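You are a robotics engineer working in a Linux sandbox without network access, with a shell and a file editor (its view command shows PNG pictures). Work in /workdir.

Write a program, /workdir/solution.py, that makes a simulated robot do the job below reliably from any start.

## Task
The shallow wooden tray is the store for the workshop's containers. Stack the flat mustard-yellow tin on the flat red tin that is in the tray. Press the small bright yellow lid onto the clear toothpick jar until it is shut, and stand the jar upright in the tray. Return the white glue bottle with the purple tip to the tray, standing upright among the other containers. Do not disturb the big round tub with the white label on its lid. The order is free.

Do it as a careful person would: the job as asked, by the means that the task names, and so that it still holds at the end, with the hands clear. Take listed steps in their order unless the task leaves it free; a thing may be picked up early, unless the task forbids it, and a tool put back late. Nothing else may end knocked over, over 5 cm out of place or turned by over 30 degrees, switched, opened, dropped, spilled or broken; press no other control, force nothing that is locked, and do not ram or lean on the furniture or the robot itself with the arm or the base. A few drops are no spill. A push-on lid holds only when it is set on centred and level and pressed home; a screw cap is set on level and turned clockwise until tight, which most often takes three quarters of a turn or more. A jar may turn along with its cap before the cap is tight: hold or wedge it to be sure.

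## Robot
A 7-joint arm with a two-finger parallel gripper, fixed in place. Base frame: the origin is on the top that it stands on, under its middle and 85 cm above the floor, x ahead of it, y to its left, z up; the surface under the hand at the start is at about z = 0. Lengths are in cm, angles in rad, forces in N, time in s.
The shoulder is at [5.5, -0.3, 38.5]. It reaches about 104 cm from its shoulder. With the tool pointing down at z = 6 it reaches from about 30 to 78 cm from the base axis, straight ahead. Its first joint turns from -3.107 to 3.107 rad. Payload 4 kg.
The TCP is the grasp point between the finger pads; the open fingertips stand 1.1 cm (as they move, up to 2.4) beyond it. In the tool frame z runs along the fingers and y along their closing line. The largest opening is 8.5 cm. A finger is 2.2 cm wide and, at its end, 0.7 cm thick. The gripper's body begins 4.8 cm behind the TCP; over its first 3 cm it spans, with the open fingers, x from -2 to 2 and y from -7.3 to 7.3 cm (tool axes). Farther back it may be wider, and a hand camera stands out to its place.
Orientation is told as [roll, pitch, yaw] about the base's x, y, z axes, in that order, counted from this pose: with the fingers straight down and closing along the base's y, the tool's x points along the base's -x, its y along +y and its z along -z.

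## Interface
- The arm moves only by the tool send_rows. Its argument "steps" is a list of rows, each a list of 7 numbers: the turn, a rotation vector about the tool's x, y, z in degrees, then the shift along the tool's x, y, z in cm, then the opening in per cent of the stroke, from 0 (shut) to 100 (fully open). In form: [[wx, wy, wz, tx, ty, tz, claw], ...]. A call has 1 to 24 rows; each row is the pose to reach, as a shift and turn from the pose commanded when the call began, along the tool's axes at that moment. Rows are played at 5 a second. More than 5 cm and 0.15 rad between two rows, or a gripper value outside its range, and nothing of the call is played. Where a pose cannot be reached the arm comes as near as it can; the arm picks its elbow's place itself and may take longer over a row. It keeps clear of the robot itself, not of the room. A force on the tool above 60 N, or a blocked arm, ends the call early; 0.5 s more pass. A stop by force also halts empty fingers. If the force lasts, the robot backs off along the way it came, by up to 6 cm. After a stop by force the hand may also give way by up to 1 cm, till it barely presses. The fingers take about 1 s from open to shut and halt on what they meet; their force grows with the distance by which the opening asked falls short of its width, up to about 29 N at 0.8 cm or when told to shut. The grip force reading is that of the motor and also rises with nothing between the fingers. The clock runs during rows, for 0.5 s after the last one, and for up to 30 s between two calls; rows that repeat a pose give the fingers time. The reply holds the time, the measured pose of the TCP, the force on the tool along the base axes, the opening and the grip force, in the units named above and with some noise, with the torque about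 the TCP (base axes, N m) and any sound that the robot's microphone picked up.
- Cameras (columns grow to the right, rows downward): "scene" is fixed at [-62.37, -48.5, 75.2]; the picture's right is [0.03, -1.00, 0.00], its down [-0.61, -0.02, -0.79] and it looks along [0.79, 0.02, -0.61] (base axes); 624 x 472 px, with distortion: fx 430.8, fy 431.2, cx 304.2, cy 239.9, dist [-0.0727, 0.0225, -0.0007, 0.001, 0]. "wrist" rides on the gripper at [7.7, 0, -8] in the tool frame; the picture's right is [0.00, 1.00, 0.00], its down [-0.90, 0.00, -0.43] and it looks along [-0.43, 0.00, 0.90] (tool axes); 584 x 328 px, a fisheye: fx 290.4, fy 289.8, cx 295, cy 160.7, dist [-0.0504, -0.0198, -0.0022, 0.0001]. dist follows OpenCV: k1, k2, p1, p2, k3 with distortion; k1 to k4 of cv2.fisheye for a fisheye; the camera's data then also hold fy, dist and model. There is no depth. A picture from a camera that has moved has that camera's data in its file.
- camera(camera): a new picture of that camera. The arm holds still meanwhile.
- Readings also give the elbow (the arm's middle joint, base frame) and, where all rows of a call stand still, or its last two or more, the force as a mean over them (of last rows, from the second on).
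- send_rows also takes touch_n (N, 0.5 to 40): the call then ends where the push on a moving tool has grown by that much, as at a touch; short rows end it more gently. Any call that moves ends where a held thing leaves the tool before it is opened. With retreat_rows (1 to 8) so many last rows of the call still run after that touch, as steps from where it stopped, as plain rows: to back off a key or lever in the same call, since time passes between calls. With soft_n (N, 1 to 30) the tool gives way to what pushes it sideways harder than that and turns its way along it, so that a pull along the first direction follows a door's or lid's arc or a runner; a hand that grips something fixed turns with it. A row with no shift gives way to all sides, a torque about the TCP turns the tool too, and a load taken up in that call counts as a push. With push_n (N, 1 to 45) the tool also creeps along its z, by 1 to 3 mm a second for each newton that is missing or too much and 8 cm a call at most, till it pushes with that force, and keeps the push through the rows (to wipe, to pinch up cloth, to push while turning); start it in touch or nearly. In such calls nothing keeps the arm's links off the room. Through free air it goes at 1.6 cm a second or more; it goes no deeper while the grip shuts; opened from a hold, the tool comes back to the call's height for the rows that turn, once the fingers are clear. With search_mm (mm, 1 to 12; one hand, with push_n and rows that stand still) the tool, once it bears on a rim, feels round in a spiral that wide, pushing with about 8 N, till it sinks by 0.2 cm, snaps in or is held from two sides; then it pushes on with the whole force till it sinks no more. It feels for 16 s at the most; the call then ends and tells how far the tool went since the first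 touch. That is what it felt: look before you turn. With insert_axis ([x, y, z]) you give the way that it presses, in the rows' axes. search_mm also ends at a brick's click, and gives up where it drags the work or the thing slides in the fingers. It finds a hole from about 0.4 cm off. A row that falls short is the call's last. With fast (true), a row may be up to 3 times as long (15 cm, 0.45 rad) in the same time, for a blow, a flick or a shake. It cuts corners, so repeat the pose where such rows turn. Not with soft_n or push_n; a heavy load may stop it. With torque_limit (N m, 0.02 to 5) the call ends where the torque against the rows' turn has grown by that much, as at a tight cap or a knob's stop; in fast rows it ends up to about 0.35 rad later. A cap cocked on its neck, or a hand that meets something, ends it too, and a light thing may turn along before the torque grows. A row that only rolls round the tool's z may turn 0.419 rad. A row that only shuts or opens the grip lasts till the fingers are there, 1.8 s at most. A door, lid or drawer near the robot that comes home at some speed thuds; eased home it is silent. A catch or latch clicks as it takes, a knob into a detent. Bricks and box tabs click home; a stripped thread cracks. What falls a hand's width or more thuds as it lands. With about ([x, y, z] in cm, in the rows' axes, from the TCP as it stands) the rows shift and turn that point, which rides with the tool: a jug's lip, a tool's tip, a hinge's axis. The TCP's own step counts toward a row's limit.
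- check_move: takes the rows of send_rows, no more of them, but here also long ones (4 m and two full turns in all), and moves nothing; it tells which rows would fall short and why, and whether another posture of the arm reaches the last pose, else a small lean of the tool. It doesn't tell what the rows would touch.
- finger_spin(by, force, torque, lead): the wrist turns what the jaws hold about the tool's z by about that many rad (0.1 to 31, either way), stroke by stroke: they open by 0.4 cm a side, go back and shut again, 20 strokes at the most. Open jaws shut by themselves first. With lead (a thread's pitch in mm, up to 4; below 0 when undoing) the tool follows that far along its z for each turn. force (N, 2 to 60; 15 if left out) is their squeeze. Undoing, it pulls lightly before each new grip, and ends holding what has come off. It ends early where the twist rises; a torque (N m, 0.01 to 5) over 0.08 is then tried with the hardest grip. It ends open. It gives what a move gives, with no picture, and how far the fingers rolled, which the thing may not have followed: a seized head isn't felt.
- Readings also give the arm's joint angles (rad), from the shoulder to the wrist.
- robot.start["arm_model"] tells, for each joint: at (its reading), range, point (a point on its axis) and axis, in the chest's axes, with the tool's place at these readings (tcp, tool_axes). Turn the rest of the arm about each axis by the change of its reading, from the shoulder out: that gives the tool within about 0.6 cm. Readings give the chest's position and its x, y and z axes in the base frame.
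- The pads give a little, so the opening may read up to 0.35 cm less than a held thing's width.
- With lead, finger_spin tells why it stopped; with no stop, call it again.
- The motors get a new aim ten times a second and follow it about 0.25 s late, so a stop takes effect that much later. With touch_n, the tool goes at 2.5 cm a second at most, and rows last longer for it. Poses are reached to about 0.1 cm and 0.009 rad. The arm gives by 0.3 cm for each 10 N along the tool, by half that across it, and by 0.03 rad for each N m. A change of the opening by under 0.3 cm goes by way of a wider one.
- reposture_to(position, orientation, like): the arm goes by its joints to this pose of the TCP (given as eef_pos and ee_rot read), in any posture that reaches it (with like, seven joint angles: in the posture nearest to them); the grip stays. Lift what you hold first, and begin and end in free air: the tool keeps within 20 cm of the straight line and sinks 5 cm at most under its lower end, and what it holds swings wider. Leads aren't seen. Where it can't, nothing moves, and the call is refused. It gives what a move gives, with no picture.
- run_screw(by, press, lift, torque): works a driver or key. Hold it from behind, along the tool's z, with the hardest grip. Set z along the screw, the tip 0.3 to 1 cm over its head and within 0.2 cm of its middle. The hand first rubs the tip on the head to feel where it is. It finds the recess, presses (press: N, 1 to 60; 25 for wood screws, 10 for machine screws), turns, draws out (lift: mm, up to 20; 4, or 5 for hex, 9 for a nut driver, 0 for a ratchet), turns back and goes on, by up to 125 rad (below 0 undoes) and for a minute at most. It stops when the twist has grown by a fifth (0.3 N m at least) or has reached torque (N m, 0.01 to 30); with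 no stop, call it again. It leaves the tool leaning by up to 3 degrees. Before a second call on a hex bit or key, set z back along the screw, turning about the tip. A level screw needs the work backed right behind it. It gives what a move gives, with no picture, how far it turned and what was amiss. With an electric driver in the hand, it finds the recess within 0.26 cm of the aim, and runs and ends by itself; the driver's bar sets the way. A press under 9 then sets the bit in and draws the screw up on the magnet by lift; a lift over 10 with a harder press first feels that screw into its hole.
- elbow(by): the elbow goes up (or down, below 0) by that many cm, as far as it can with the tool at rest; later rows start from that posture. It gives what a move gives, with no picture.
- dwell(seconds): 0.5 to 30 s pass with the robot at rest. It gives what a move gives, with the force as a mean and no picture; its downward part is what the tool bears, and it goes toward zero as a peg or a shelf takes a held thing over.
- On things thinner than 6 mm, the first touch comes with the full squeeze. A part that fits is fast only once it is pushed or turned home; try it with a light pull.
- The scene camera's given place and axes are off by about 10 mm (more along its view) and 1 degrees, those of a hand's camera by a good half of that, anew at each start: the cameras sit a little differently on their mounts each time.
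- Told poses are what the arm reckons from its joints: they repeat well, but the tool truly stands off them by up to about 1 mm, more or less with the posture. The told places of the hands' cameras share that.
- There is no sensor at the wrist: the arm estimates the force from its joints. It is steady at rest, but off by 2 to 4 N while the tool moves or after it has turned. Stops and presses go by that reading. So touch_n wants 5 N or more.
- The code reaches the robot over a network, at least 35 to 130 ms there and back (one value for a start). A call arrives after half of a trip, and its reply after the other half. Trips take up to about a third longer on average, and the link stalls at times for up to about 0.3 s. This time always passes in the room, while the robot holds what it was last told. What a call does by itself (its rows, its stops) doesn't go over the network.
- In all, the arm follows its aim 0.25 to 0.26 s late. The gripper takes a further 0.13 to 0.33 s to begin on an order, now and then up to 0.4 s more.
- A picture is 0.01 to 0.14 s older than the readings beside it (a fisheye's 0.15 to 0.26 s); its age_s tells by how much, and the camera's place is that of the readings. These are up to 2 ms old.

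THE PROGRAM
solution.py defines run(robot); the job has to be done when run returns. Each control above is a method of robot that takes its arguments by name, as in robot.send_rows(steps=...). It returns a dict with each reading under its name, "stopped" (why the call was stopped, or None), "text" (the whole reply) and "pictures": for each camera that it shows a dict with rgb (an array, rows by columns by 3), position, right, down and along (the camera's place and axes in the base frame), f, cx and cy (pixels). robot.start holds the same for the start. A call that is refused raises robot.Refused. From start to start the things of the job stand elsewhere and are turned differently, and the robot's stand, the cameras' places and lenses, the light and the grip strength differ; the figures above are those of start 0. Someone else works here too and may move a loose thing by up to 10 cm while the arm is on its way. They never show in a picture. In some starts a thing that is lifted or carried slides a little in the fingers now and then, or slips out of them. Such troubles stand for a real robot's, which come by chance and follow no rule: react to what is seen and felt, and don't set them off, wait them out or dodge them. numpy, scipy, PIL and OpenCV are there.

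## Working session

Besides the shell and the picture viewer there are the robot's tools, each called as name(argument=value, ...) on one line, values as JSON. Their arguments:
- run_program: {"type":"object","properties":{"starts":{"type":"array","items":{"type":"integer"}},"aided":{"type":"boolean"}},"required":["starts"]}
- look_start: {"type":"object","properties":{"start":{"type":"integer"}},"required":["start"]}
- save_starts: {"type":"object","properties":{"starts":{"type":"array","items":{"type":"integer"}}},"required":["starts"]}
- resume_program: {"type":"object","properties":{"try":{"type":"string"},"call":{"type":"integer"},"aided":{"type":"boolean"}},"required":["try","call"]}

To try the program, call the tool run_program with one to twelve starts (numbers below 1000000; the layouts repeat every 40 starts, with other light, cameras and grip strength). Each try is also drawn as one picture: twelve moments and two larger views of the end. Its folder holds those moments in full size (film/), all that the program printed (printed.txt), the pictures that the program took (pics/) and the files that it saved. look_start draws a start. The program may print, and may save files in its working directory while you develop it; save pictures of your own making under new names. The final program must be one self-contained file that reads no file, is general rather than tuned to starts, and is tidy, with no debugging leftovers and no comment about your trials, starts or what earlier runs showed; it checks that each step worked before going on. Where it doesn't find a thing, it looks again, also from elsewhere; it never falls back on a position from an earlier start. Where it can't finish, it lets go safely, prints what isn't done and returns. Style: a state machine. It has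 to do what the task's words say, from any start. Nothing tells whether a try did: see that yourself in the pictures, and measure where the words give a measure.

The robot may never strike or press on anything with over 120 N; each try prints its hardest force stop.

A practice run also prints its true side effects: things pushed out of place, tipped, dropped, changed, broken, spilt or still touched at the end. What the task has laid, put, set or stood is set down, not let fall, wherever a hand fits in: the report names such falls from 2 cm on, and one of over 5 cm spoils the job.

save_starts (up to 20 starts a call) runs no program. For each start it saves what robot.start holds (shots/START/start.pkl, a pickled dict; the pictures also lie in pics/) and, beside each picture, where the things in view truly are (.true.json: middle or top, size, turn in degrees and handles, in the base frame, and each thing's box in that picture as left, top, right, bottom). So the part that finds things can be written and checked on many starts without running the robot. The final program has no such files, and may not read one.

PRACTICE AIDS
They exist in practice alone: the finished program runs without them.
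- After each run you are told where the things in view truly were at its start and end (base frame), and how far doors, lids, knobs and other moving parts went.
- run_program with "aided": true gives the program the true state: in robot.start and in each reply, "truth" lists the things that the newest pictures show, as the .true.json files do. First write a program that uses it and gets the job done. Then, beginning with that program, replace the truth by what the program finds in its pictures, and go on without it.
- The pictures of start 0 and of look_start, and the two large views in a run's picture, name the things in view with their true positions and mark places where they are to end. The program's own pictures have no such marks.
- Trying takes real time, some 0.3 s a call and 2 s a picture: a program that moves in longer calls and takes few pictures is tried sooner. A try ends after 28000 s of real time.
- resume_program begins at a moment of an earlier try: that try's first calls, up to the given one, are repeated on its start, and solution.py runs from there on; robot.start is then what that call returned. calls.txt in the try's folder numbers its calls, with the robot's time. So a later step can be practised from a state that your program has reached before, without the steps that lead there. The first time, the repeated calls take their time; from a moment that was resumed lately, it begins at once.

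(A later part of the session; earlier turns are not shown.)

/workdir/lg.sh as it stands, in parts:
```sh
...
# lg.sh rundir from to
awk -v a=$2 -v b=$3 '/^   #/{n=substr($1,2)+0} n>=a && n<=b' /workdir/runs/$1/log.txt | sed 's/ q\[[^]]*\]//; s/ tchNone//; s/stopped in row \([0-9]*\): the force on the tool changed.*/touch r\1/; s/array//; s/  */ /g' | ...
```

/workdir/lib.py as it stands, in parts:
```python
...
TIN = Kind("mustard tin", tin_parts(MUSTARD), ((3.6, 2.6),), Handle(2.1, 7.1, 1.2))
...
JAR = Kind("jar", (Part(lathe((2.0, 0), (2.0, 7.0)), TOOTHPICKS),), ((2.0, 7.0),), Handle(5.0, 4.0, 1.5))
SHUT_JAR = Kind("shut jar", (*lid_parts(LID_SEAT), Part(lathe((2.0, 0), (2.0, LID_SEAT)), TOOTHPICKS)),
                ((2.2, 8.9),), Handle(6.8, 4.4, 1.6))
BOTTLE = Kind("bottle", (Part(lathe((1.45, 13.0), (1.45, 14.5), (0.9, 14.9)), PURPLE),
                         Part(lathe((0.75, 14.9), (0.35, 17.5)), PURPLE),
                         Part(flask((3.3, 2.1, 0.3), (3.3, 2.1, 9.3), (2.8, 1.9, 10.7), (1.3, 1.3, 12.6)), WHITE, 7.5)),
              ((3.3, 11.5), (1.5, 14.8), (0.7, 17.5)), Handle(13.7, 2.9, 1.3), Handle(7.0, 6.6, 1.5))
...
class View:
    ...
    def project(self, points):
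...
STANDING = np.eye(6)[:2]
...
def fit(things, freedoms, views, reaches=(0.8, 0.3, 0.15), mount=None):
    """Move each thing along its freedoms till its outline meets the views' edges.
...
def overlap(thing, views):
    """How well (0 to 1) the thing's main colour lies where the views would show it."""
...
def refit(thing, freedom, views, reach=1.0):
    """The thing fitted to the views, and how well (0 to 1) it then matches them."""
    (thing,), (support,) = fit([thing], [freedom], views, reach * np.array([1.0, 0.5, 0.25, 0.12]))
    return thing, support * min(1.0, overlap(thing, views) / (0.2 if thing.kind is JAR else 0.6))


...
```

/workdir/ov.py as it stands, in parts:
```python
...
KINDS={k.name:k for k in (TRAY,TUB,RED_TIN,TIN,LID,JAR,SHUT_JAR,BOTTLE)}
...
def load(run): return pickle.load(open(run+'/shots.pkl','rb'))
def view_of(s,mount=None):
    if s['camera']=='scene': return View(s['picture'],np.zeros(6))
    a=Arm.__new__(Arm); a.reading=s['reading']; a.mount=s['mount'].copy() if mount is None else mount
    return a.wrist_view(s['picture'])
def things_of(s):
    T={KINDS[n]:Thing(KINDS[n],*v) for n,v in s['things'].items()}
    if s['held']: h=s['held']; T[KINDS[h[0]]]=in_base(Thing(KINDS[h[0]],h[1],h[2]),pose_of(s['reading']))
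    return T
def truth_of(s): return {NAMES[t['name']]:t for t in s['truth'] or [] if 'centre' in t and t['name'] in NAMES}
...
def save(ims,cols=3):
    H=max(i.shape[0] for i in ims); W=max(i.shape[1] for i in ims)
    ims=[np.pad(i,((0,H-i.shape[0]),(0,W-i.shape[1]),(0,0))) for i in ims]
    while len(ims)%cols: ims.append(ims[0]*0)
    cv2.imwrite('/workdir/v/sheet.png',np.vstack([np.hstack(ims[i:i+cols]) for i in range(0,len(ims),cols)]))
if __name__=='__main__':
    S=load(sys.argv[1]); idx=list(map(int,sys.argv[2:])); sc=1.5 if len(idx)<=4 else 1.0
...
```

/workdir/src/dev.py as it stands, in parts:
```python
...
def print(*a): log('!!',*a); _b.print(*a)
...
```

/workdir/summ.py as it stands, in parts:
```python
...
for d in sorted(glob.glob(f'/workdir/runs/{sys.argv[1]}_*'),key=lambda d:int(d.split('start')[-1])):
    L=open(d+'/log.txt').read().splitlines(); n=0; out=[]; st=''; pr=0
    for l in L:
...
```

run_program(starts=[41,47,48,49,52,54,56,57,58,59,42,50], aided=true)

```text
start 41: the program ran to its end; ended at 178 s after 91 calls; force stops 0; side effects: wax tin was dropped, not set down; picture: runs/016_start41/film.png
truly, at the start (base frame, cm): wax tin middle [0.0, -23.0, 1.2], turned -90.0 degrees; stain tin middle [14.0, -40.5, 1.6], turned -90.0 degrees; toothpick jar middle [16.0, -23.0, 3.5], turned -90.0 degrees; glue bottle middle [10.7, -76.3, 8.8], turned 48.0 degrees; wood filler tub middle [0.5, -42.5, 4.8], turned -90.0 degrees; lid middle [0.5, -42.5, 9.2], turned -90.0 degrees; parts tray middle [7.0, -45.0, 2.0], turned -90.0 degrees; stain tin lid middle [14.0, -40.5, 2.5], turned -90.0 degrees; wax tin lid middle [0.0, -23.0, 2.2], turned -90.0 degrees
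truly, at the end (base frame, cm): wax tin middle [-0.3, -74.4, 1.2], turned -42.0 degrees; stain tin middle [14.0, -40.5, 1.6], turned -90.0 degrees; toothpick jar middle [16.0, -23.0, 3.5], turned -90.0 degrees; glue bottle middle [33.5, -56.7, 8.8], turned 143.0 degrees; wood filler tub middle [0.5, -42.5, 4.8], turned -90.0 degrees; toothpick jar lid middle [17.8, -50.9, 1.7], turned -69.0 degrees; stain tin lid middle [14.0, -40.5, 2.5], turned -90.0 degrees; parts tray middle [7.0, -45.0, 2.0], turned -90.0 degrees; lid middle [0.5, -42.5, 9.2], turned -90.0 degrees; wax tin lid middle [-0.3, -74.4, 2.2], turned -42.0 degrees

start 47: the program ran to its end; ended at 81 s after 40 calls; force stops 0; side effects: none; picture: runs/016_start47/film.png
truly, at the start (base frame, cm): wax tin middle [19.8, -19.8, 1.2], turned -45.0 degrees; stain tin middle [42.1, -22.3, 1.6], turned -45.0 degrees; toothpick jar middle [31.1, -8.5, 3.5], turned -45.0 degrees; parts tray top [40.3, -30.4, 0.4], turned -45.0 degrees; glue bottle middle [56.0, -66.0, 8.8], turned -50.0 degrees; wood filler tub middle [34.0, -33.2, 4.8], turned -45.0 degrees; lid middle [34.0, -33.2, 9.2], turned -45.0 degrees; parts tray middle [40.3, -30.4, 2.0], turned -45.0 degrees; stain tin lid middle [42.1, -22.3, 2.5], turned -45.0 degrees; wax tin lid middle [19.8, -19.8, 2.2], turned -45.0 degrees
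truly, at the end (base frame, cm): wax tin middle [19.8, -19.8, 1.2], turned -45.0 degrees; stain tin middle [42.1, -22.3, 1.6], turned -45.0 degrees; toothpick jar middle [31.1, -8.5, 3.5], turned -45.0 degrees; parts tray top [40.3, -30.4, 0.4], turned -45.0 degrees; glue bottle middle [56.0, -66.0, 8.8], turned -50.0 degrees; wood filler tub middle [34.0, -33.2, 4.8], turned -45.0 degrees; lid middle [34.0, -33.2, 9.2], turned -45.0 degrees; toothpick jar lid middle [41.8, -30.6, 1.7], turned -15.0 degrees; parts tray middle [40.3, -30.4, 2.0], turned -45.0 degrees; stain tin lid middle [42.1, -22.3, 2.5], turned -45.0 degrees; wax tin lid middle [19.8, -19.8, 2.2], turned -45.0 degrees
The jar stands 1 cm from where it was.

start 48: the program ran to its end; ended at 93 s after 48 calls; force stops 0; side effects: none; picture: runs/016_start48/film.png
truly, at the start (base frame, cm): wax tin middle [5.0, -28.0, 1.2], turned -90.0 degrees; stain tin middle [19.0, -45.5, 1.6], turned -90.0 degrees; toothpick jar middle [21.0, -28.0, 3.5], turned -90.0 degrees; glue bottle middle [7.3, -67.4, 8.8], turned 126.0 degrees; wood filler tub middle [5.5, -47.5, 4.8], turned -90.0 degrees; lid middle [5.5, -47.5, 9.2], turned -90.0 degrees; parts tray middle [12.0, -50.0, 2.0], turned -90.0 degrees; stain tin lid middle [19.0, -45.5, 2.5], turned -90.0 degrees; wax tin lid middle [5.0, -28.0, 2.2], turned -90.0 degrees; toothpick middle [20.5, -27.2, 3.6], turned 114.0 degrees; toothpick jar lid middle [22.0, -73.0, 1.4], turned -90.0 degrees
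truly, at the end (base frame, cm): wax tin middle [5.0, -28.0, 1.2], turned -90.0 degrees; stain tin middle [19.0, -45.5, 1.6], turned -90.0 degrees; toothpick jar middle [21.0, -28.0, 3.5], turned -90.0 degrees; parts tray top [12.0, -50.0, 0.4], turned -90.0 degrees; glue bottle middle [7.3, -67.4, 8.8], turned 126.0 degrees; wood filler tub middle [5.5, -47.5, 4.8], turned -90.0 degrees; wax tin lid middle [5.0, -28.0, 2.2], turned -90.0 degrees; toothpick jar lid middle [11.9, -29.4, 1.4], turned -143.0 degrees; toothpick middle [19.7, -28.3, 3.5], turned 147.0 degrees; toothpick middle [20.1, -28.9, 3.5], turned -90.0 degrees; toothpick middle [20.2, -28.4, 3.5], turned -122.0 degrees; toothpick middle [20.2, -27.9, 3.6], turned -105.0 degrees; toothpick middle [20.4, -28.6, 3.6], turned 20.0 degrees; toothpick middle [20.3, -28.9, 3.6], turned 36.0 degrees; toothpick middle [20.5, -27.2, 3.6], turned 114.0 degrees; toothpick middle [20.6, -26.7, 3.6], turned 5.0 degrees

start 49: the program ran to its end; ended at 266 s after 124 calls; force stops 0; side effects: pick jar tipped; picture: runs/016_start49/film.png
truly, at the start (base frame, cm): wax tin middle [0.0, -23.0, 1.2], turned -90.0 degrees; stain tin middle [14.0, -40.5, 1.6], turned -90.0 degrees; toothpick jar middle [16.0, -23.0, 3.5], turned -90.0 degrees; glue bottle middle [17.2, -78.7, 8.8], turned 142.0 degrees; wood filler tub middle [0.5, -42.5, 4.8], turned -90.0 degrees; lid middle [0.5, -42.5, 9.2], turned -90.0 degrees; parts tray middle [7.0, -45.0, 2.0], turned -90.0 degrees; stain tin lid middle [14.0, -40.5, 2.5], turned -90.0 degrees; wax tin lid middle [0.0, -23.0, 2.2], turned -90.0 degrees; toothpick jar lid middle [17.0, -68.0, 1.4], turned -90.0 degrees
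truly, at the end (base frame, cm): wax tin middle [0.6, -45.6, 10.9], turned 134.0 degrees; stain tin middle [14.0, -40.5, 1.6], turned -90.0 degrees; toothpick jar middle [16.9, -45.7, 3.5], turned -73.0 degrees; parts tray top [7.0, -45.0, 0.4], turned -90.0 degrees; glue bottle middle [5.7, -69.7, 8.8], turned 35.0 degrees; wood filler tub middle [0.5, -42.5, 4.8], turned -90.0 degrees; wax tin lid middle [0.6, -45.6, 11.8], turned 134.0 degrees; lid middle [0.5, -42.5, 9.2], turned -90.0 degrees; pickup spring middle [18.2, -50.2, 0.6], turned -46.0 degrees; parts tray middle [7.0, -45.0, 2.0], turned -90.0 degrees; toothpick middle [16.2, -45.2, 2.9], turned 168.0 degrees; toothpick middle [16.6, -45.3, 2.9], turned -146.0 degrees; toothpick middle [16.4, -45.2, 2.9], turned -145.0 degrees; toothpick middle [16.7, -45.2, 2.7], turned 19.0 degrees; toothpick middle [16.2, -44.9, 2.7], turned -56.0 degrees; toothpick middle [17.3, -45.4, 2.7], turned 152.0 degrees
truly, parts that move: left low cupboard door turns from 0 (shut) to 108 (open) degrees: 0 at the start, 0 to 0 on the way, 0 at the end

start 52: the program ran to its end; ended at 69 s after 37 calls; force stops 0; side effects: none; picture: runs/016_start52/film.png
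truly, at the start (base frame, cm): wax tin middle [19.8, -19.8, 1.2], turned -45.0 degrees; stain tin middle [42.1, -22.3, 1.6], turned -45.0 degrees; toothpick jar middle [31.1, -8.5, 3.5], turned -45.0 degrees; glue bottle middle [54.6, -62.1, 8.8], turned 136.0 degrees; wood filler tub middle [34.0, -33.2, 4.8], turned -45.0 degrees; lid middle [34.0, -33.2, 9.2], turned -45.0 degrees; parts tray middle [40.3, -30.4, 2.0], turned -45.0 degrees; stain tin lid middle [42.1, -22.3, 2.5], turned -45.0 degrees; wax tin lid middle [19.8, -19.8, 2.2], turned -45.0 degrees; toothpick jar lid middle [63.7, -39.6, 1.4], turned -45.0 degrees; toothpick middle [31.1, -9.7, 3.5], turned -45.0 degrees; toothpick middle [31.9, -9.7, 3.5], turned 97.0 degrees; toothpick middle [31.3, -9.6, 3.6], turned 81.0 degrees; toothpick middle [30.4, -9.6, 3.5], turned -168.0 degrees
truly, at the end (base frame, cm): wax tin middle [19.8, -19.8, 1.2], turned -45.0 degrees; stain tin middle [42.1, -22.3, 1.6], turned -45.0 degrees; toothpick jar middle [31.1, -8.5, 3.5], turned -45.0 degrees; glue bottle middle [54.6, -62.1, 8.8], turned 136.0 degrees; wood filler tub middle [34.0, -33.2, 4.8], turned -45.0 degrees; toothpick jar lid middle [67.0, -22.3, 1.4], turned -22.0 degrees; stain tin lid middle [42.1, -22.3, 2.5], turned -45.0 degrees; parts tray middle [40.3, -30.4, 2.0], turned -45.0 degrees; lid middle [34.0, -33.2, 9.2], turned -45.0 degrees; toothpick middle [31.1, -9.7, 3.5], turned -45.0 degrees; toothpick middle [30.4, -9.6, 3.5], turned -168.0 degrees; toothpick middle [30.5, -9.0, 3.6], turned -60.0 degrees; toothpick middle [30.2, -8.2, 3.6], turned 159.0 degrees; toothpick middle [29.9, -7.9, 3.6], turned 50.0 degrees; wax tin lid middle [19.8, -19.8, 2.2], turned -45.0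 degrees

start 54: the program ran to its end; ended at 206 s after 99 calls; force stops 0; side effects: glue bottle tipped; glue bottle was dropped, not set down; picture: runs/016_start54/film.png
truly, at the start (base frame, cm): wax tin middle [19.8, -19.8, 1.2], turned -45.0 degrees; stain tin middle [42.1, -22.3, 1.6], turned -45.0 degrees; toothpick jar middle [31.1, -8.5, 3.5], turned -45.0 degrees; parts tray top [40.3, -30.4, 0.4], turned -45.0 degrees; glue bottle middle [51.5, -61.6, 8.8], turned 5.0 degrees; wood filler tub middle [34.0, -33.2, 4.8], turned -45.0 degrees; lid middle [34.0, -33.2, 9.2], turned -45.0 degrees; stain tin lid middle [42.1, -22.3, 2.5], turned -45.0 degrees; parts tray middle [40.3, -30.4, 2.0], turned -45.0 degrees; toothpick jar lid middle [63.7, -39.6, 1.4], turned -45.0 degrees; toothpick middle [30.4, -9.6, 3.5], turned -168.0 degrees; toothpick middle [30.9, -8.7, 3.4], turned 175.0 degrees; toothpick middle [30.2, -8.2, 3.6], turned 159.0 degrees; wax tin lid middle [19.8, -19.8, 2.2], turned -45.0 degrees
truly, at the end (base frame, cm): wax tin middle [52.3, -46.9, 1.2], turned -178.0 degrees; stain tin middle [42.1, -22.2, 1.6], turned -45.0 degrees; toothpick jar middle [30.1, -5.7, 3.5], turned -54.0 degrees; parts tray top [40.3, -30.4, 0.4], turned -45.0 degrees; glue bottle middle [34.4, -16.7, 4.1], turned 45.0 degrees; wood filler tub middle [34.0, -33.2, 4.8], turned -45.0 degrees; toothpick middle [30.2, -6.1, 3.5], turned 110.0 degrees; toothpick middle [30.5, -6.0, 3.4], turned -136.0 degrees; toothpick middle [30.6, -5.8, 3.4], turned -55.0 degrees; toothpick middle [30.2, -5.9, 3.5], turned -158.0 degrees; toothpick middle [30.8, -5.6, 3.4], turned -127.0 degrees; toothpick middle [29.7, -6.1, 3.4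], turned 28.0 degrees; toothpick middle [29.4, -6.2, 3.5], turned -19.0 degrees; toothpick middle [30.6, -5.6, 3.4], turned 79.0 degrees; toothpick middle [30.9, -5.4, 3.4], turned -10.0 degrees; toothpick middle [29.0, -6.0, 3.5], turned -71.0 degrees

start 56: the program ran to its end; ended at 215 s after 111 calls; force stops 0; side effects: pick jar tipped; glue bottle is still touched; pick jar was dropped, not set down; picture: runs/016_start56/film.png
truly, at the start (base frame, cm): wax tin middle [0.0, -23.0, 1.2], turned -90.0 degrees; stain tin middle [14.0, -40.5, 1.6], turned -90.0 degrees; toothpick jar middle [16.0, -23.0, 3.5], turned -90.0 degrees; parts tray top [7.0, -45.0, 0.4], turned -90.0 degrees; glue bottle middle [14.8, -82.1, 8.8], turned 2.0 degrees; wood filler tub middle [0.5, -42.5, 4.8], turned -90.0 degrees; toothpick middle [15.9, -23.6, 3.5], turned -90.0 degrees; toothpick middle [15.2, -23.4, 3.5], turned -122.0 degrees; toothpick middle [14.7, -23.3, 3.5], turned 147.0 degrees; stain tin lid middle [14.0, -40.5, 2.5], turned -90.0 degrees; wax tin lid middle [0.0, -23.0, 2.2], turned -90.0 degrees; lid middle [0.5, -42.5, 9.2], turned -90.0 degrees; pickup spring middle [18.3, -50.2, 0.6], turned -46.0 degrees; parts tray middle [7.0, -45.0, 2.0], turned -90.0 degrees
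truly, at the end (base frame, cm): wax tin middle [16.6, -41.8, 4.2], turned -123.0 degrees; stain tin middle [14.1, -40.5, 1.6], turned -90.0 degrees; toothpick jar middle [0.6, -50.2, 2.5], turned -106.0 degrees; parts tray top [7.0, -45.0, 0.4], turned -90.0 degrees; glue bottle middle [15.7, -49.0, 14.8], turned -34.0 degrees; wood filler tub middle [0.5, -42.5, 4.8], turned -90.0 degrees; wax tin lid middle [16.6, -41.8, 5.1], turned -123.0 degrees; stain tin lid middle [14.1, -40.5, 2.5], turned -90.0 degrees; lid middle [0.5, -42.5, 9.2], turned -90.0 degrees; parts tray middle [7.0, -45.0, 2.0], turned -90.0 degrees; toothpick middle [0.9, -49.2, 1.6], turned 71.0 degrees; toothpick middle [0.8, -49.4, 1.4], turned -16.0 degrees; toothpick middle [0.7, -49.8, 1.4], turned 75.0 degrees; toothpick middle [0.8, -49.5, 1.3], turned -106.0 degrees; toothpick middle [0.6, -50.2, 1.5], turned 69.0 degrees; toothpick middle [0.6, -49.9, 1.3], turned 71.0 degrees
truly, parts that move: left low cupboard door turns from 0 (shut) to 108 (open) degrees: 0 at the start, 0 to 0 on the way, 0 at the end
The jar stands 1 cm from where it was.

start 57: the program ran to its end; ended at 135 s after 65 calls; force stops 0; side effects: pick jar was dropped, not set down; picture: runs/016_start57/film.png
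truly, at the start (base frame, cm): wax tin middle [0.0, -28.0, 1.2], turned -90.0 degrees; stain tin middle [14.0, -45.5, 1.6], turned -90.0 degrees; toothpick jar middle [16.0, -28.0, 3.5], turned -90.0 degrees; parts tray top [7.0, -50.0, 0.4], turned -90.0 degrees; glue bottle middle [12.0, -83.3, 8.8], turned -16.0 degrees; wood filler tub middle [0.5, -47.5, 4.8], turned -90.0 degrees; toothpick middle [15.2, -28.4, 3.5], turned -122.0 degrees; stain tin lid middle [14.0, -45.5, 2.5], turned -90.0 degrees; wax tin lid middle [0.0, -28.0, 2.2], turned -90.0 degrees
truly, at the end (base frame, cm): wax tin middle [0.0, -28.0, 1.2], turned -90.0 degrees; stain tin middle [14.0, -45.5, 1.6], turned -90.0 degrees; toothpick jar middle [29.7, -60.4, 3.5], turned -40.0 degrees; glue bottle middle [12.0, -83.3, 8.8], turned -16.0 degrees; wood filler tub middle [0.5, -47.5, 4.8], turned -90.0 degrees; toothpick jar lid middle [29.7, -60.4, 7.6], turned -49.0 degrees; stain tin lid middle [14.0, -45.5, 2.5], turned -90.0 degrees; parts tray middle [7.0, -50.0, 2.0], turned -90.0 degrees; lid middle [0.5, -47.5, 9.2], turned -90.0 degrees; wax tin lid middle [0.0, -28.0, 2.2], turned -90.0 degrees

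start 58: the program ran to its end; ended at 198 s after 99 calls; force stops 0; side effects: glue bottle tipped; glue bottle was dropped, not set down; picture: runs/016_start58/film.png
truly, at the start (base frame, cm): wax tin middle [5.0, -28.0, 1.2], turned -90.0 degrees; stain tin middle [19.0, -45.5, 1.6], turned -90.0 degrees; toothpick jar middle [21.0, -28.0, 3.5], turned -90.0 degrees; glue bottle middle [0.1, -85.6, 8.8], turned 139.0 degrees; wood filler tub middle [5.5, -47.5, 4.8], turned -90.0 degrees; lid middle [5.5, -47.5, 9.2], turned -90.0 degrees; stain tin lid middle [19.0, -45.5, 2.5], turned -90.0 degrees; parts tray middle [12.0, -50.0, 2.0], turned -90.0 degrees; wax tin lid middle [5.0, -28.0, 2.2], turned -90.0 degrees
truly, at the end (base frame, cm): wax tin middle [20.5, -55.9, 3.2], turned -169.0 degrees; stain tin middle [19.0, -45.5, 1.6], turned -90.0 degrees; toothpick jar middle [21.0, -28.0, 3.5], turned -90.0 degrees; parts tray top [12.0, -50.0, 0.4], turned -90.0 degrees; glue bottle middle [10.0, -72.7, 2.1], turned -146.0 degrees; wood filler tub middle [5.5, -47.5, 4.8], turned -90.0 degrees; wax tin lid middle [20.5, -55.3, 4.0], turned -169.0 degrees; lid middle [5.5, -47.5, 9.2], turned -90.0 degrees; parts tray middle [12.0, -50.0, 2.0], turned -90.0 degrees; stain tin lid middle [19.0, -45.5, 2.5], turned -90.0 degrees; toothpick jar lid middle [29.6, -41.4, 1.4], turned -80.0 degrees

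start 59: the program ran to its end; ended at 107 s after 55 calls; force stops 0; side effects: pick jar/cap is still touched; picture: runs/016_start59/film.png
truly, at the start (base frame, cm): wax tin middle [5.0, -28.0, 1.2], turned -90.0 degrees; stain tin middle [19.0, -45.5, 1.6], turned -90.0 degrees; toothpick jar middle [21.0, -28.0, 3.5], turned -90.0 degrees; parts tray top [12.0, -50.0, 0.4], turned -90.0 degrees; glue bottle middle [30.3, -77.3, 8.8], turned 115.0 degrees; wood filler tub middle [5.5, -47.5, 4.8], turned -90.0 degrees; lid middle [5.5, -47.5, 9.2], turned -90.0 degrees; parts tray middle [12.0, -50.0, 2.0], turned -90.0 degrees; stain tin lid middle [19.0, -45.5, 2.5], turned -90.0 degrees; wax tin lid middle [5.0, -28.0, 2.2], turned -90.0 degrees; toothpick jar lid middle [22.0, -73.0, 1.4], turned -90.0 degrees
truly, at the end (base frame, cm): wax tin middle [5.0, -28.0, 1.2], turned -90.0 degrees; stain tin middle [19.0, -45.5, 1.6], turned -90.0 degrees; toothpick jar middle [20.6, -27.7, 5.5], turned -90.0 degrees; parts tray top [12.0, -50.0, 0.4], turned -90.0 degrees; glue bottle middle [30.3, -77.3, 8.8], turned 115.0 degrees; wood filler tub middle [5.5, -47.5, 4.8], turned -90.0 degrees; toothpick jar lid middle [20.6, -27.7, 9.5], turned -104.0 degrees; toothpick middle [21.1, -27.9, 5.4], turned -43.0 degrees; toothpick middle [21.6, -28.0, 5.5], turned 92.0 degrees; toothpick middle [21.2, -28.8, 5.5], turned -71.0 degrees; toothpick middle [21.4, -28.8, 5.5], turned -162.0 degrees; toothpick middle [20.6, -29.1, 5.5], turned 161.0 degrees; toothpick middle [20.4, -29.1, 5.5], turned 65.0 degrees; toothpick middle [21.0, -29.1, 5.5], turned -168.0 degrees; toothpick middle [19.5, -28.6, 5.5], turned -54.0 degrees; wax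 tin lid middle [5.0, -28.0, 2.2], turned -90.0 degrees

start 42: the program ran to its end; ended at 175 s after 93 calls; force stops 0; side effects: pick jar tipped; pick jar was dropped, not set down; picture: runs/016_start42/film.png
truly, at the start (base frame, cm): wax tin middle [0.0, -28.0, 1.2], turned -90.0 degrees; stain tin middle [14.0, -45.5, 1.6], turned -90.0 degrees; toothpick jar middle [16.0, -28.0, 3.5], turned -90.0 degrees; parts tray top [7.0, -50.0, 0.4], turned -90.0 degrees; glue bottle middle [12.3, -87.9, 8.8], turned 147.0 degrees; wood filler tub middle [0.5, -47.5, 4.8], turned -90.0 degrees; lid middle [0.5, -47.5, 9.2], turned -90.0 degrees; stain tin lid middle [14.0, -45.5, 2.5], turned -90.0 degrees; parts tray middle [7.0, -50.0, 2.0], turned -90.0 degrees; wax tin lid middle [0.0, -28.0, 2.2], turned -90.0 degrees; toothpick jar lid middle [17.0, -73.0, 1.4], turned -90.0 degrees
truly, at the end (base frame, cm): wax tin middle [29.9, -37.5, 1.2], turned -31.0 degrees; stain tin middle [14.0, -45.5, 1.6], turned -90.0 degrees; toothpick jar middle [16.0, -69.1, 2.1], turned -163.0 degrees; parts tray top [7.0, -50.0, 0.4], turned -90.0 degrees; glue bottle middle [12.3, -87.9, 8.8], turned 147.0 degrees; wood filler tub middle [0.5, -47.5, 4.8], turned -90.0 degrees; wax tin lid middle [29.9, -37.5, 2.2], turned -31.0 degrees; stain tin lid middle [14.0, -45.5, 2.5], turned -90.0 degrees; pickup spring middle [19.3, -51.7, 0.6], turned -18.0 degrees; pickup spring middle [18.2, -55.2, 0.6], turned -46.0 degrees; parts tray middle [7.0, -50.0, 2.0], turned -90.0 degrees; lid middle [0.5, -47.5, 9.2], turned -90.0 degrees; toothpick jar lid middle [16.9, -73.0, 2.2], turned -160.0 degrees
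truly, parts that move: left low cupboard door turns from 0 (shut) to 108 (open) degrees: 0 at the start, 0 to 0 on the way, 0 at the end

start 50: the program ran to its end; ended at 132 s after 66 calls; force stops 0; side effects: none; picture: runs/016_start50/film.png
truly, at the start (base frame, cm): wax tin middle [0.0, -23.0, 1.2], turned -90.0 degrees; stain tin middle [14.0, -40.5, 1.6], turned -90.0 degrees; toothpick jar middle [16.0, -23.0, 3.5], turned -90.0 degrees; glue bottle middle [0.3, -62.0, 8.8], turned -49.0 degrees; wood filler tub middle [0.5, -42.5, 4.8], turned -90.0 degrees; lid middle [0.5, -42.5, 9.2], turned -90.0 degrees; stain tin lid middle [14.0, -40.5, 2.5], turned -90.0 degrees; parts tray middle [7.0, -45.0, 2.0], turned -90.0 degrees; wax tin lid middle [0.0, -23.0, 2.2], turned -90.0 degrees; toothpick jar lid middle [17.0, -68.0, 1.4], turned -90.0 degrees
truly, at the end (base frame, cm): wax tin middle [32.2, -62.7, 1.2], turned -64.0 degrees; stain tin middle [14.0, -40.5, 1.6], turned -90.0 degrees; toothpick jar middle [16.0, -23.0, 3.5], turned -90.0 degrees; parts tray top [7.0, -45.0, 0.4], turned -90.0 degrees; glue bottle middle [0.3, -62.0, 8.8], turned -49.0 degrees; wood filler tub middle [0.5, -42.5, 4.8], turned -90.0 degrees; wax tin lid middle [32.2, -62.7, 2.2], turned -64.0 degrees; stain tin lid middle [14.0, -40.5, 2.5], turned -90.0 degrees; parts tray middle [7.0, -45.0, 2.0], turned -90.0 degrees; lid middle [0.5, -42.5, 9.2], turned -90.0 degrees
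The jar stands 1 cm from where it was.
The jar stands 1 cm from where it was.
```

```bash
cd /workdir && grep -h -E "^(DROP|ABORT)" -H runs/016_*/log.txt | sed "s/runs\/016_//; s/\/log.txt//; s/'name': '[a-z ]*', //; s/'size': \[[^]]*\], //; s/'//g" | cut -c1-140
```

```text
start41:DROP lid True -0.07 {centre: [17.8, -50.9, 1.7], yaw: -69.0, tilt: 0, foot_top_z: [0.4, 3.1]}
start41:DROP mustard tin False 1.21 {centre: [-0.3, -74.4, 1.2], yaw: -42.0, tilt: 0, foot_top_z: [0.0, 2.4]}
start41:DROP bottle False 0.29 {centre: [33.5, -56.7, 8.8], yaw: 143.0, tilt: 0, foot_top_z: [0.0, 17.5]}
start41:ABORT Setback(there is no clear route)
start42:DROP shut jar True 0.39 {centre: [16.0, -69.1, 2.1], yaw: -163.0, tilt: 88, foot_top_z: [-0.6, 4.8]}
start42:DROP mustard tin False 0.66 {centre: [29.9, -37.5, 1.2], yaw: -31.0, tilt: 0, foot_top_z: [0.0, 2.4]}
start42:ABORT Setback(there is no clear route)
start47:DROP lid True 1.07 {centre: [41.8, -30.6, 1.7], yaw: -15.0, tilt: 180, foot_top_z: [0.4, 3.1]}
start47:ABORT Setback(the arm fell short of a pose)
start48:DROP lid True 0.58 {centre: [11.9, -29.4, 1.4], yaw: -143.0, tilt: 0, foot_top_z: [0.0, 2.7]}
start48:ABORT Setback(the mustard tin is not seen where it was)
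start49:DROP shut jar True 0.6 {centre: [16.9, -45.7, 3.5], yaw: -73.0, tilt: 66, foot_top_z: [-0.2, 7.2]}
start49:DROP mustard tin True 0.63 {centre: [0.6, -45.6, 10.9], yaw: 134.0, tilt: 0, foot_top_z: [9.7, 12.1]}
start49:DROP bottle False -0.27 {centre: [5.7, -69.7, 8.8], yaw: 35.0, tilt: 0, foot_top_z: [0.0, 17.5]}
start50:DROP lid True -0.71 {centre: [7.3, -38.9, 1.7], yaw: -117.0, tilt: 180, foot_top_z: [0.4, 3.1]}
start50:DROP mustard tin False 0.94 {centre: [32.2, -62.7, 1.2], yaw: -64.0, tilt: 0, foot_top_z: [0.0, 2.4]}
start50:ABORT Setback(there is no clear route)
start52:DROP lid False -0.02 {centre: [67.0, -22.3, 1.4], yaw: -22.0, tilt: 0, foot_top_z: [0.0, 2.7]}
start52:ABORT Setback(there is no clear route)
start54:DROP lid True -0.63 {centre: [50.8, -25.3, 2.5], yaw: 57.0, tilt: 109, foot_top_z: [-0.5, 5.5]}
start54:DROP mustard tin False 0.18 {centre: [52.3, -46.9, 1.2], yaw: -178.0, tilt: 0, foot_top_z: [0.0, 2.4]}
start54:DROP bottle True -0.48 {centre: [34.4, -16.7, 4.1], yaw: 45.0, tilt: 75, foot_top_z: [-0.2, 8.5]}
start56:DROP shut jar True -0.46 {centre: [0.6, -50.2, 2.5], yaw: -106.0, tilt: 88, foot_top_z: [-0.3, 5.2]}
start56:DROP mustard tin True -0.31 {centre: [16.6, -41.8, 4.2], yaw: -123.0, tilt: 0, foot_top_z: [3.0, 5.4]}
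start56:ABORT Setback(stopped in row 2: the arm was blocked (forearm on something outside); the commanded pose is now the measured one)
start57:DROP shut jar False 0.53 {centre: [29.7, -60.4, 3.5], yaw: -40.0, tilt: 0, foot_top_z: [0.0, 7.0]}
start57:ABORT Setback(there is no clear route)
start58:DROP lid False 1.3 {centre: [29.6, -41.4, 1.4], yaw: -80.0, tilt: 0, foot_top_z: [0.0, 2.7]}
start58:DROP mustard tin True -0.31 {centre: [20.5, -55.9, 3.2], yaw: -169.0, tilt: 35, foot_top_z: [-0.1, 6.5]}
start58:DROP bottle False -0.44 {centre: [10.0, -72.7, 2.1], yaw: -146.0, tilt: 90, foot_top_z: [-0.2, 4.3]}
start59:ABORT Setback(there is no clear route)
```

```bash
cd /workdir && cat > f1.py <<'EOF'
import glob,sys
from ov import *
def cases(pat='016'):
    out=[]
    for d in sorted(glob.glob(f'/workdir/runs/{pat}_*')):
        S=load(d)
        for i,s in enumerate(S):
            if s['state']=='find':
                g=[x for x in S[i+1:i+4] if x['state']=='fallen']
                k=KINDS[s['subject']]; T=truth_of(s).get(JAR if k is SHUT_JAR else k) or (truth_of(g[0]).get(JAR if k is SHUT_JAR else k) if g else None)
                out.append((d.split('/')[-1],i,k,T,s,g))
    return out
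if __name__=='__main__':
    ims=[]
    for d,i,k,T,s,g in cases():
        if T and T['tilt']>5 and g:
            for x in g[:2]:
                v=view_of(x); c=v.project(np.array(T['centre']))[0]; r=int(300*(9 if k is not BOTTLE else 12)/np.linalg.norm(v.origin-T['centre']))
                im=cv2.getRectSubPix(np.uint8(np.clip(v.rgb[:,:,::-1]*300,0,255)),(2*r,2*r),tuple(map(float,c))); im=cv2.resize(im,(280,280),interpolation=cv2.INTER_CUBIC)
                cv2.putText(im,f"{d[-2:]} {k.name} {T['tilt']}",(5,18),0,0.6,(0,0,255),2); ims.append(im)
    save(ims,6)
EOF
python f1.py; for s in 41 42 47 48 52 56 59; do echo == $s; grep -B4 ABORT runs/016_start$s/log.txt | sed 's/ tchNone//; s/  */ /g' | cut -c1-170; done
```

```text
== 41
 #89 pic29 [33.5, -56.7, 8.8] tilt 0
DROP bottle False 0.29 {'name': 'glue bottle', 'centre': [33.5, -56.7, 8.8], 'size': [6.6, 4.2, 17.5], 'yaw': 143.0, 'tilt': 0, 'foot_top_z': [0.0, 17.5]}
 #90 t178 n12 p[ 30.33 -50.6 23.67] l0.50 r0.23 F[-1.4, -0.1, 0.7] w5.16 q[-1.78 0.73 -0.88 1.88 1.13 0.45 -0.69] 
 #91 pic30 [33.5, -56.7, 8.8] tilt 0
ABORT Setback('there is no clear route')
== 42
 #90 t169 n7 p[ 27.45 -36.35 17.6 ] l0.19 r0.22 F[-2.9, -0.4, 0.5] w8.47 q[-1.56 0.63 -0.68 2.09 0.82 0.48 -0.53] 
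 #91 pic29 [29.9, -37.5, 1.2] tilt 0
 #92 t174 n24 p[ 29.75 -37.81 14.06] l0.00 r-1.21 F[0.2, -2.9, -2.3] w8.47 q[-1.25 0.73 -0.37 1.84 0.41 0.65 -1.58] 
 #93 pic30 [29.9, -37.5, 1.2] tilt 0
ABORT Setback('there is no clear route')
== 47
DROP lid True 1.07 {'name': 'toothpick jar lid', 'centre': [41.8, -30.6, 1.7], 'size': [4.4, 4.3, 2.7], 'yaw': -15.0, 'tilt': 180, 'foot_top_z': [0.4, 3.1]}
 #38 t77 n7 p[ 42.48 -33.06 18.29] l-0.00 r0.20 F[-0.6, 0.7, 2.5] w6.68 q[-0.28 0.79 0.76 1.67 2.5 -0.95 -2.4 ] 
 #39 pic14 [41.8, -30.6, 1.7] tilt 180
 #40 t81 n22 p[ 42.05 -32.26 23. ] l0.00 r-0.96 F[0.5, -0.4, 1.7] w6.68 q[-0.08 1.52 2.06 1.67 1.67 -2.05 -3.06] 
ABORT Setback('the arm fell short of a pose')
== 48
 rec mustard tin 1 (array([ 4.99, -27.86, 0. ]), 0.0, 0.97)
 #47 t93 n8 p[ 4.95 -27.83 5.22] l0.01 r1.21 F[-1.2, -0.3, 2.9] w8.52 q[-1.62 0.81 -0.01 2.42 0. -0.09 1.22] 
 #48 pic18 [5.0, -28.0, 1.2] tilt 0
 rec mustard tin 1 None
ABORT Setback('the mustard tin is not seen where it was')
== 52
 #35 pic13 [67.0, -22.3, 1.4] tilt 0
DROP lid False -0.02 {'name': 'toothpick jar lid', 'centre': [67.0, -22.3, 1.4], 'size': [4.4, 4.3, 2.7], 'yaw': -22.0, 'tilt': 0, 'foot_top_z': [0.0, 2.7]}
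 #36 t69 n10 p[ 61.08 -18.66 17. ] l0.40 r0.22 F[0.5, -1.6, -1.9] w6.59 q[-0.6 0.74 -0.32 1.77 0.35 0.28 -0.02] 
 #37 pic14 [67.0, -22.3, 1.4] tilt 0
ABORT Setback('there is no clear route')
== 56
 #108 pic36 [14.8, -82.1, 8.8] tilt 0
 #109 t208 n6 p[ 14.7 -81.42 16.73] l0.40 r-0.01 F[-0.1, -1.1, -3.1] w2.92 q[-1.44 1.21 0.1 0.62 -0.11 0.91 0.04] 
 #110 t214 n24 p[ 16.26 -47.97 20.69] l0.66 r-0.75 F[-3.1, -1.0, 1.0] w2.92 q[-0.38 0.77 0.94 2.12 -0.3 0.14 -0.78] 
 #111 t215 n7 p[ 16.66 -47.37 20.52] l0.64 r-0.75 F[-0.2, 0.4, -2.6] w2.92 q[-0.37 0.77 0.94 2.12 -0.3 0.15 -0.77] stopped in row 2: the arm was blocked (forearm on somet
ABORT Setback('stopped in row 2: the arm was blocked (forearm on something outside); the commanded pose is now the measured one')
== 59
 #51 pic18 [20.6, -27.7, 3.5] tilt 0
 #52 t104 n3 p[ 20.59 -27.73 7.42] l-0.00 r-0.00 F[0.4, -0.2, -0.4] w4.35 q[-1.11 0.74 -0.02 2.3 0.15 0.1 -0.15] 
 #54 pic19 [20.6, -27.7, 3.5] tilt 0
 #55 t107 n6 p[ 20.58 -27.72 9.39] l-0.00 r-0.00 F[0.0, -0.3, -1.3] w4.35 q[-1.12 0.68 -0.04 2.3 0.15 0.17 -0.15] 
ABORT Setback('there is no clear route')
```

View /workdir/v/sheet.png

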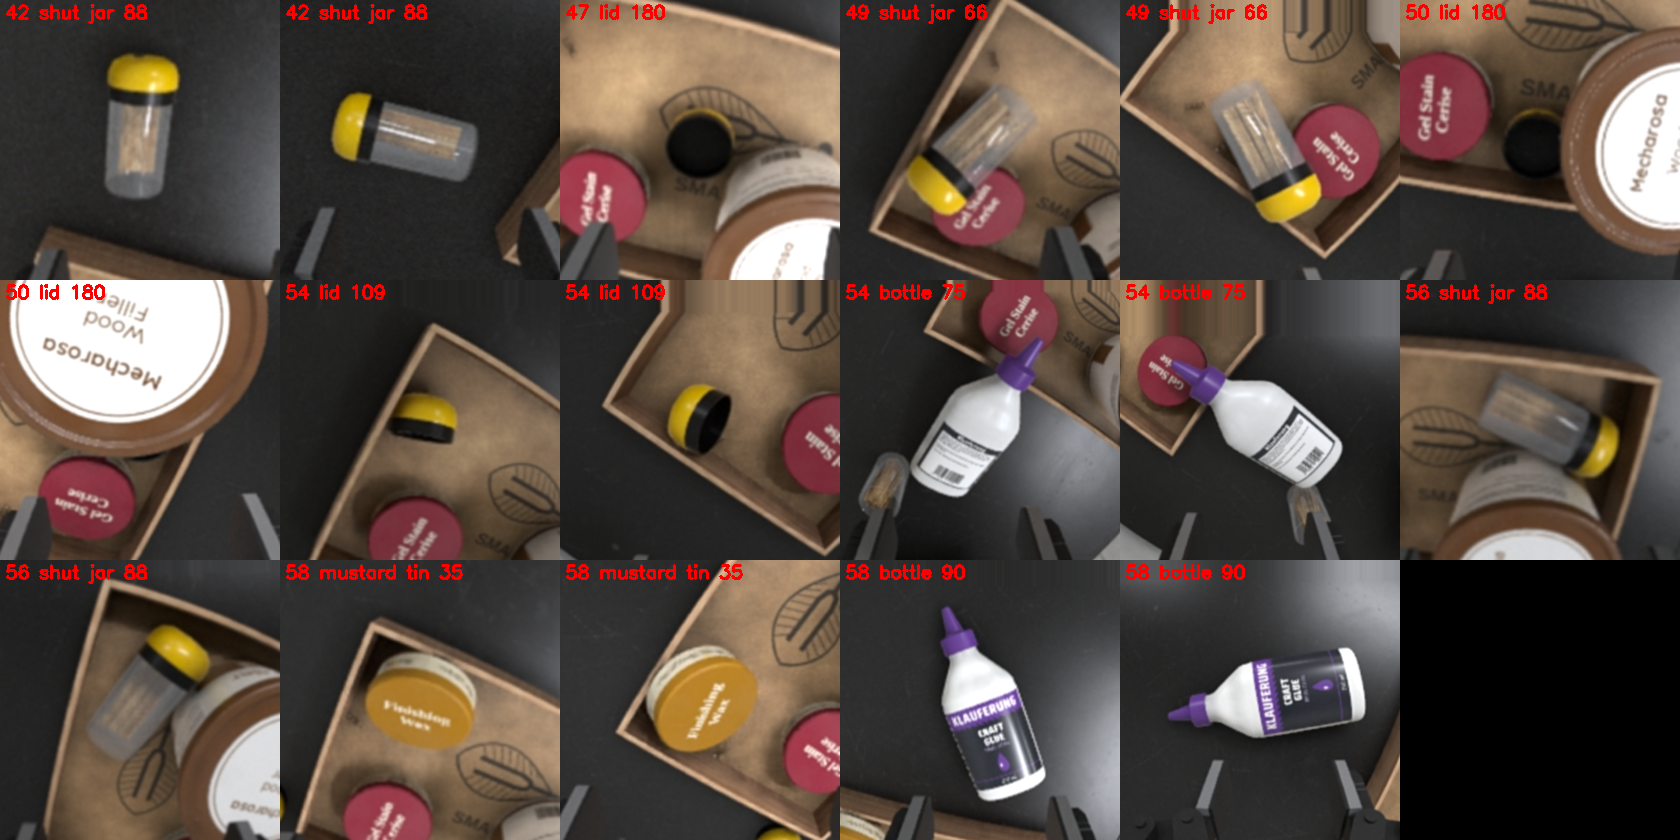

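```bash
cd /workdir && python ov.py runs/016_start48 17 18 && cat > t9.py <<'EOF'
from ov import *
S=load('runs/016_start48'); s=S[18]; v=view_of(s); t=things_of(s)[TIN]
f,m=refit(t,STANDING,[v]); print(f.foot,m,overlap(f,[v]),fit([f],[STANDING],[v],[0.12])[1])
px=np.int32(v.project(f.mark)[0]); print(px, np.percentile(v.hsv[px[1]-40:px[1]+40,px[0]-40:px[0]+40].reshape(-1,3),[10,50,90],axis=0))
EOF
python t9.py
```

```text
[  4.92 -27.81   0.  ] 0.4863129216398547 0.3572911261027504 [np.float64(0.8)]
[306 200] [[35.27  0.2   0.76]
 [37.02  0.55  0.8 ]
 [38.07  0.61  0.92]]
```

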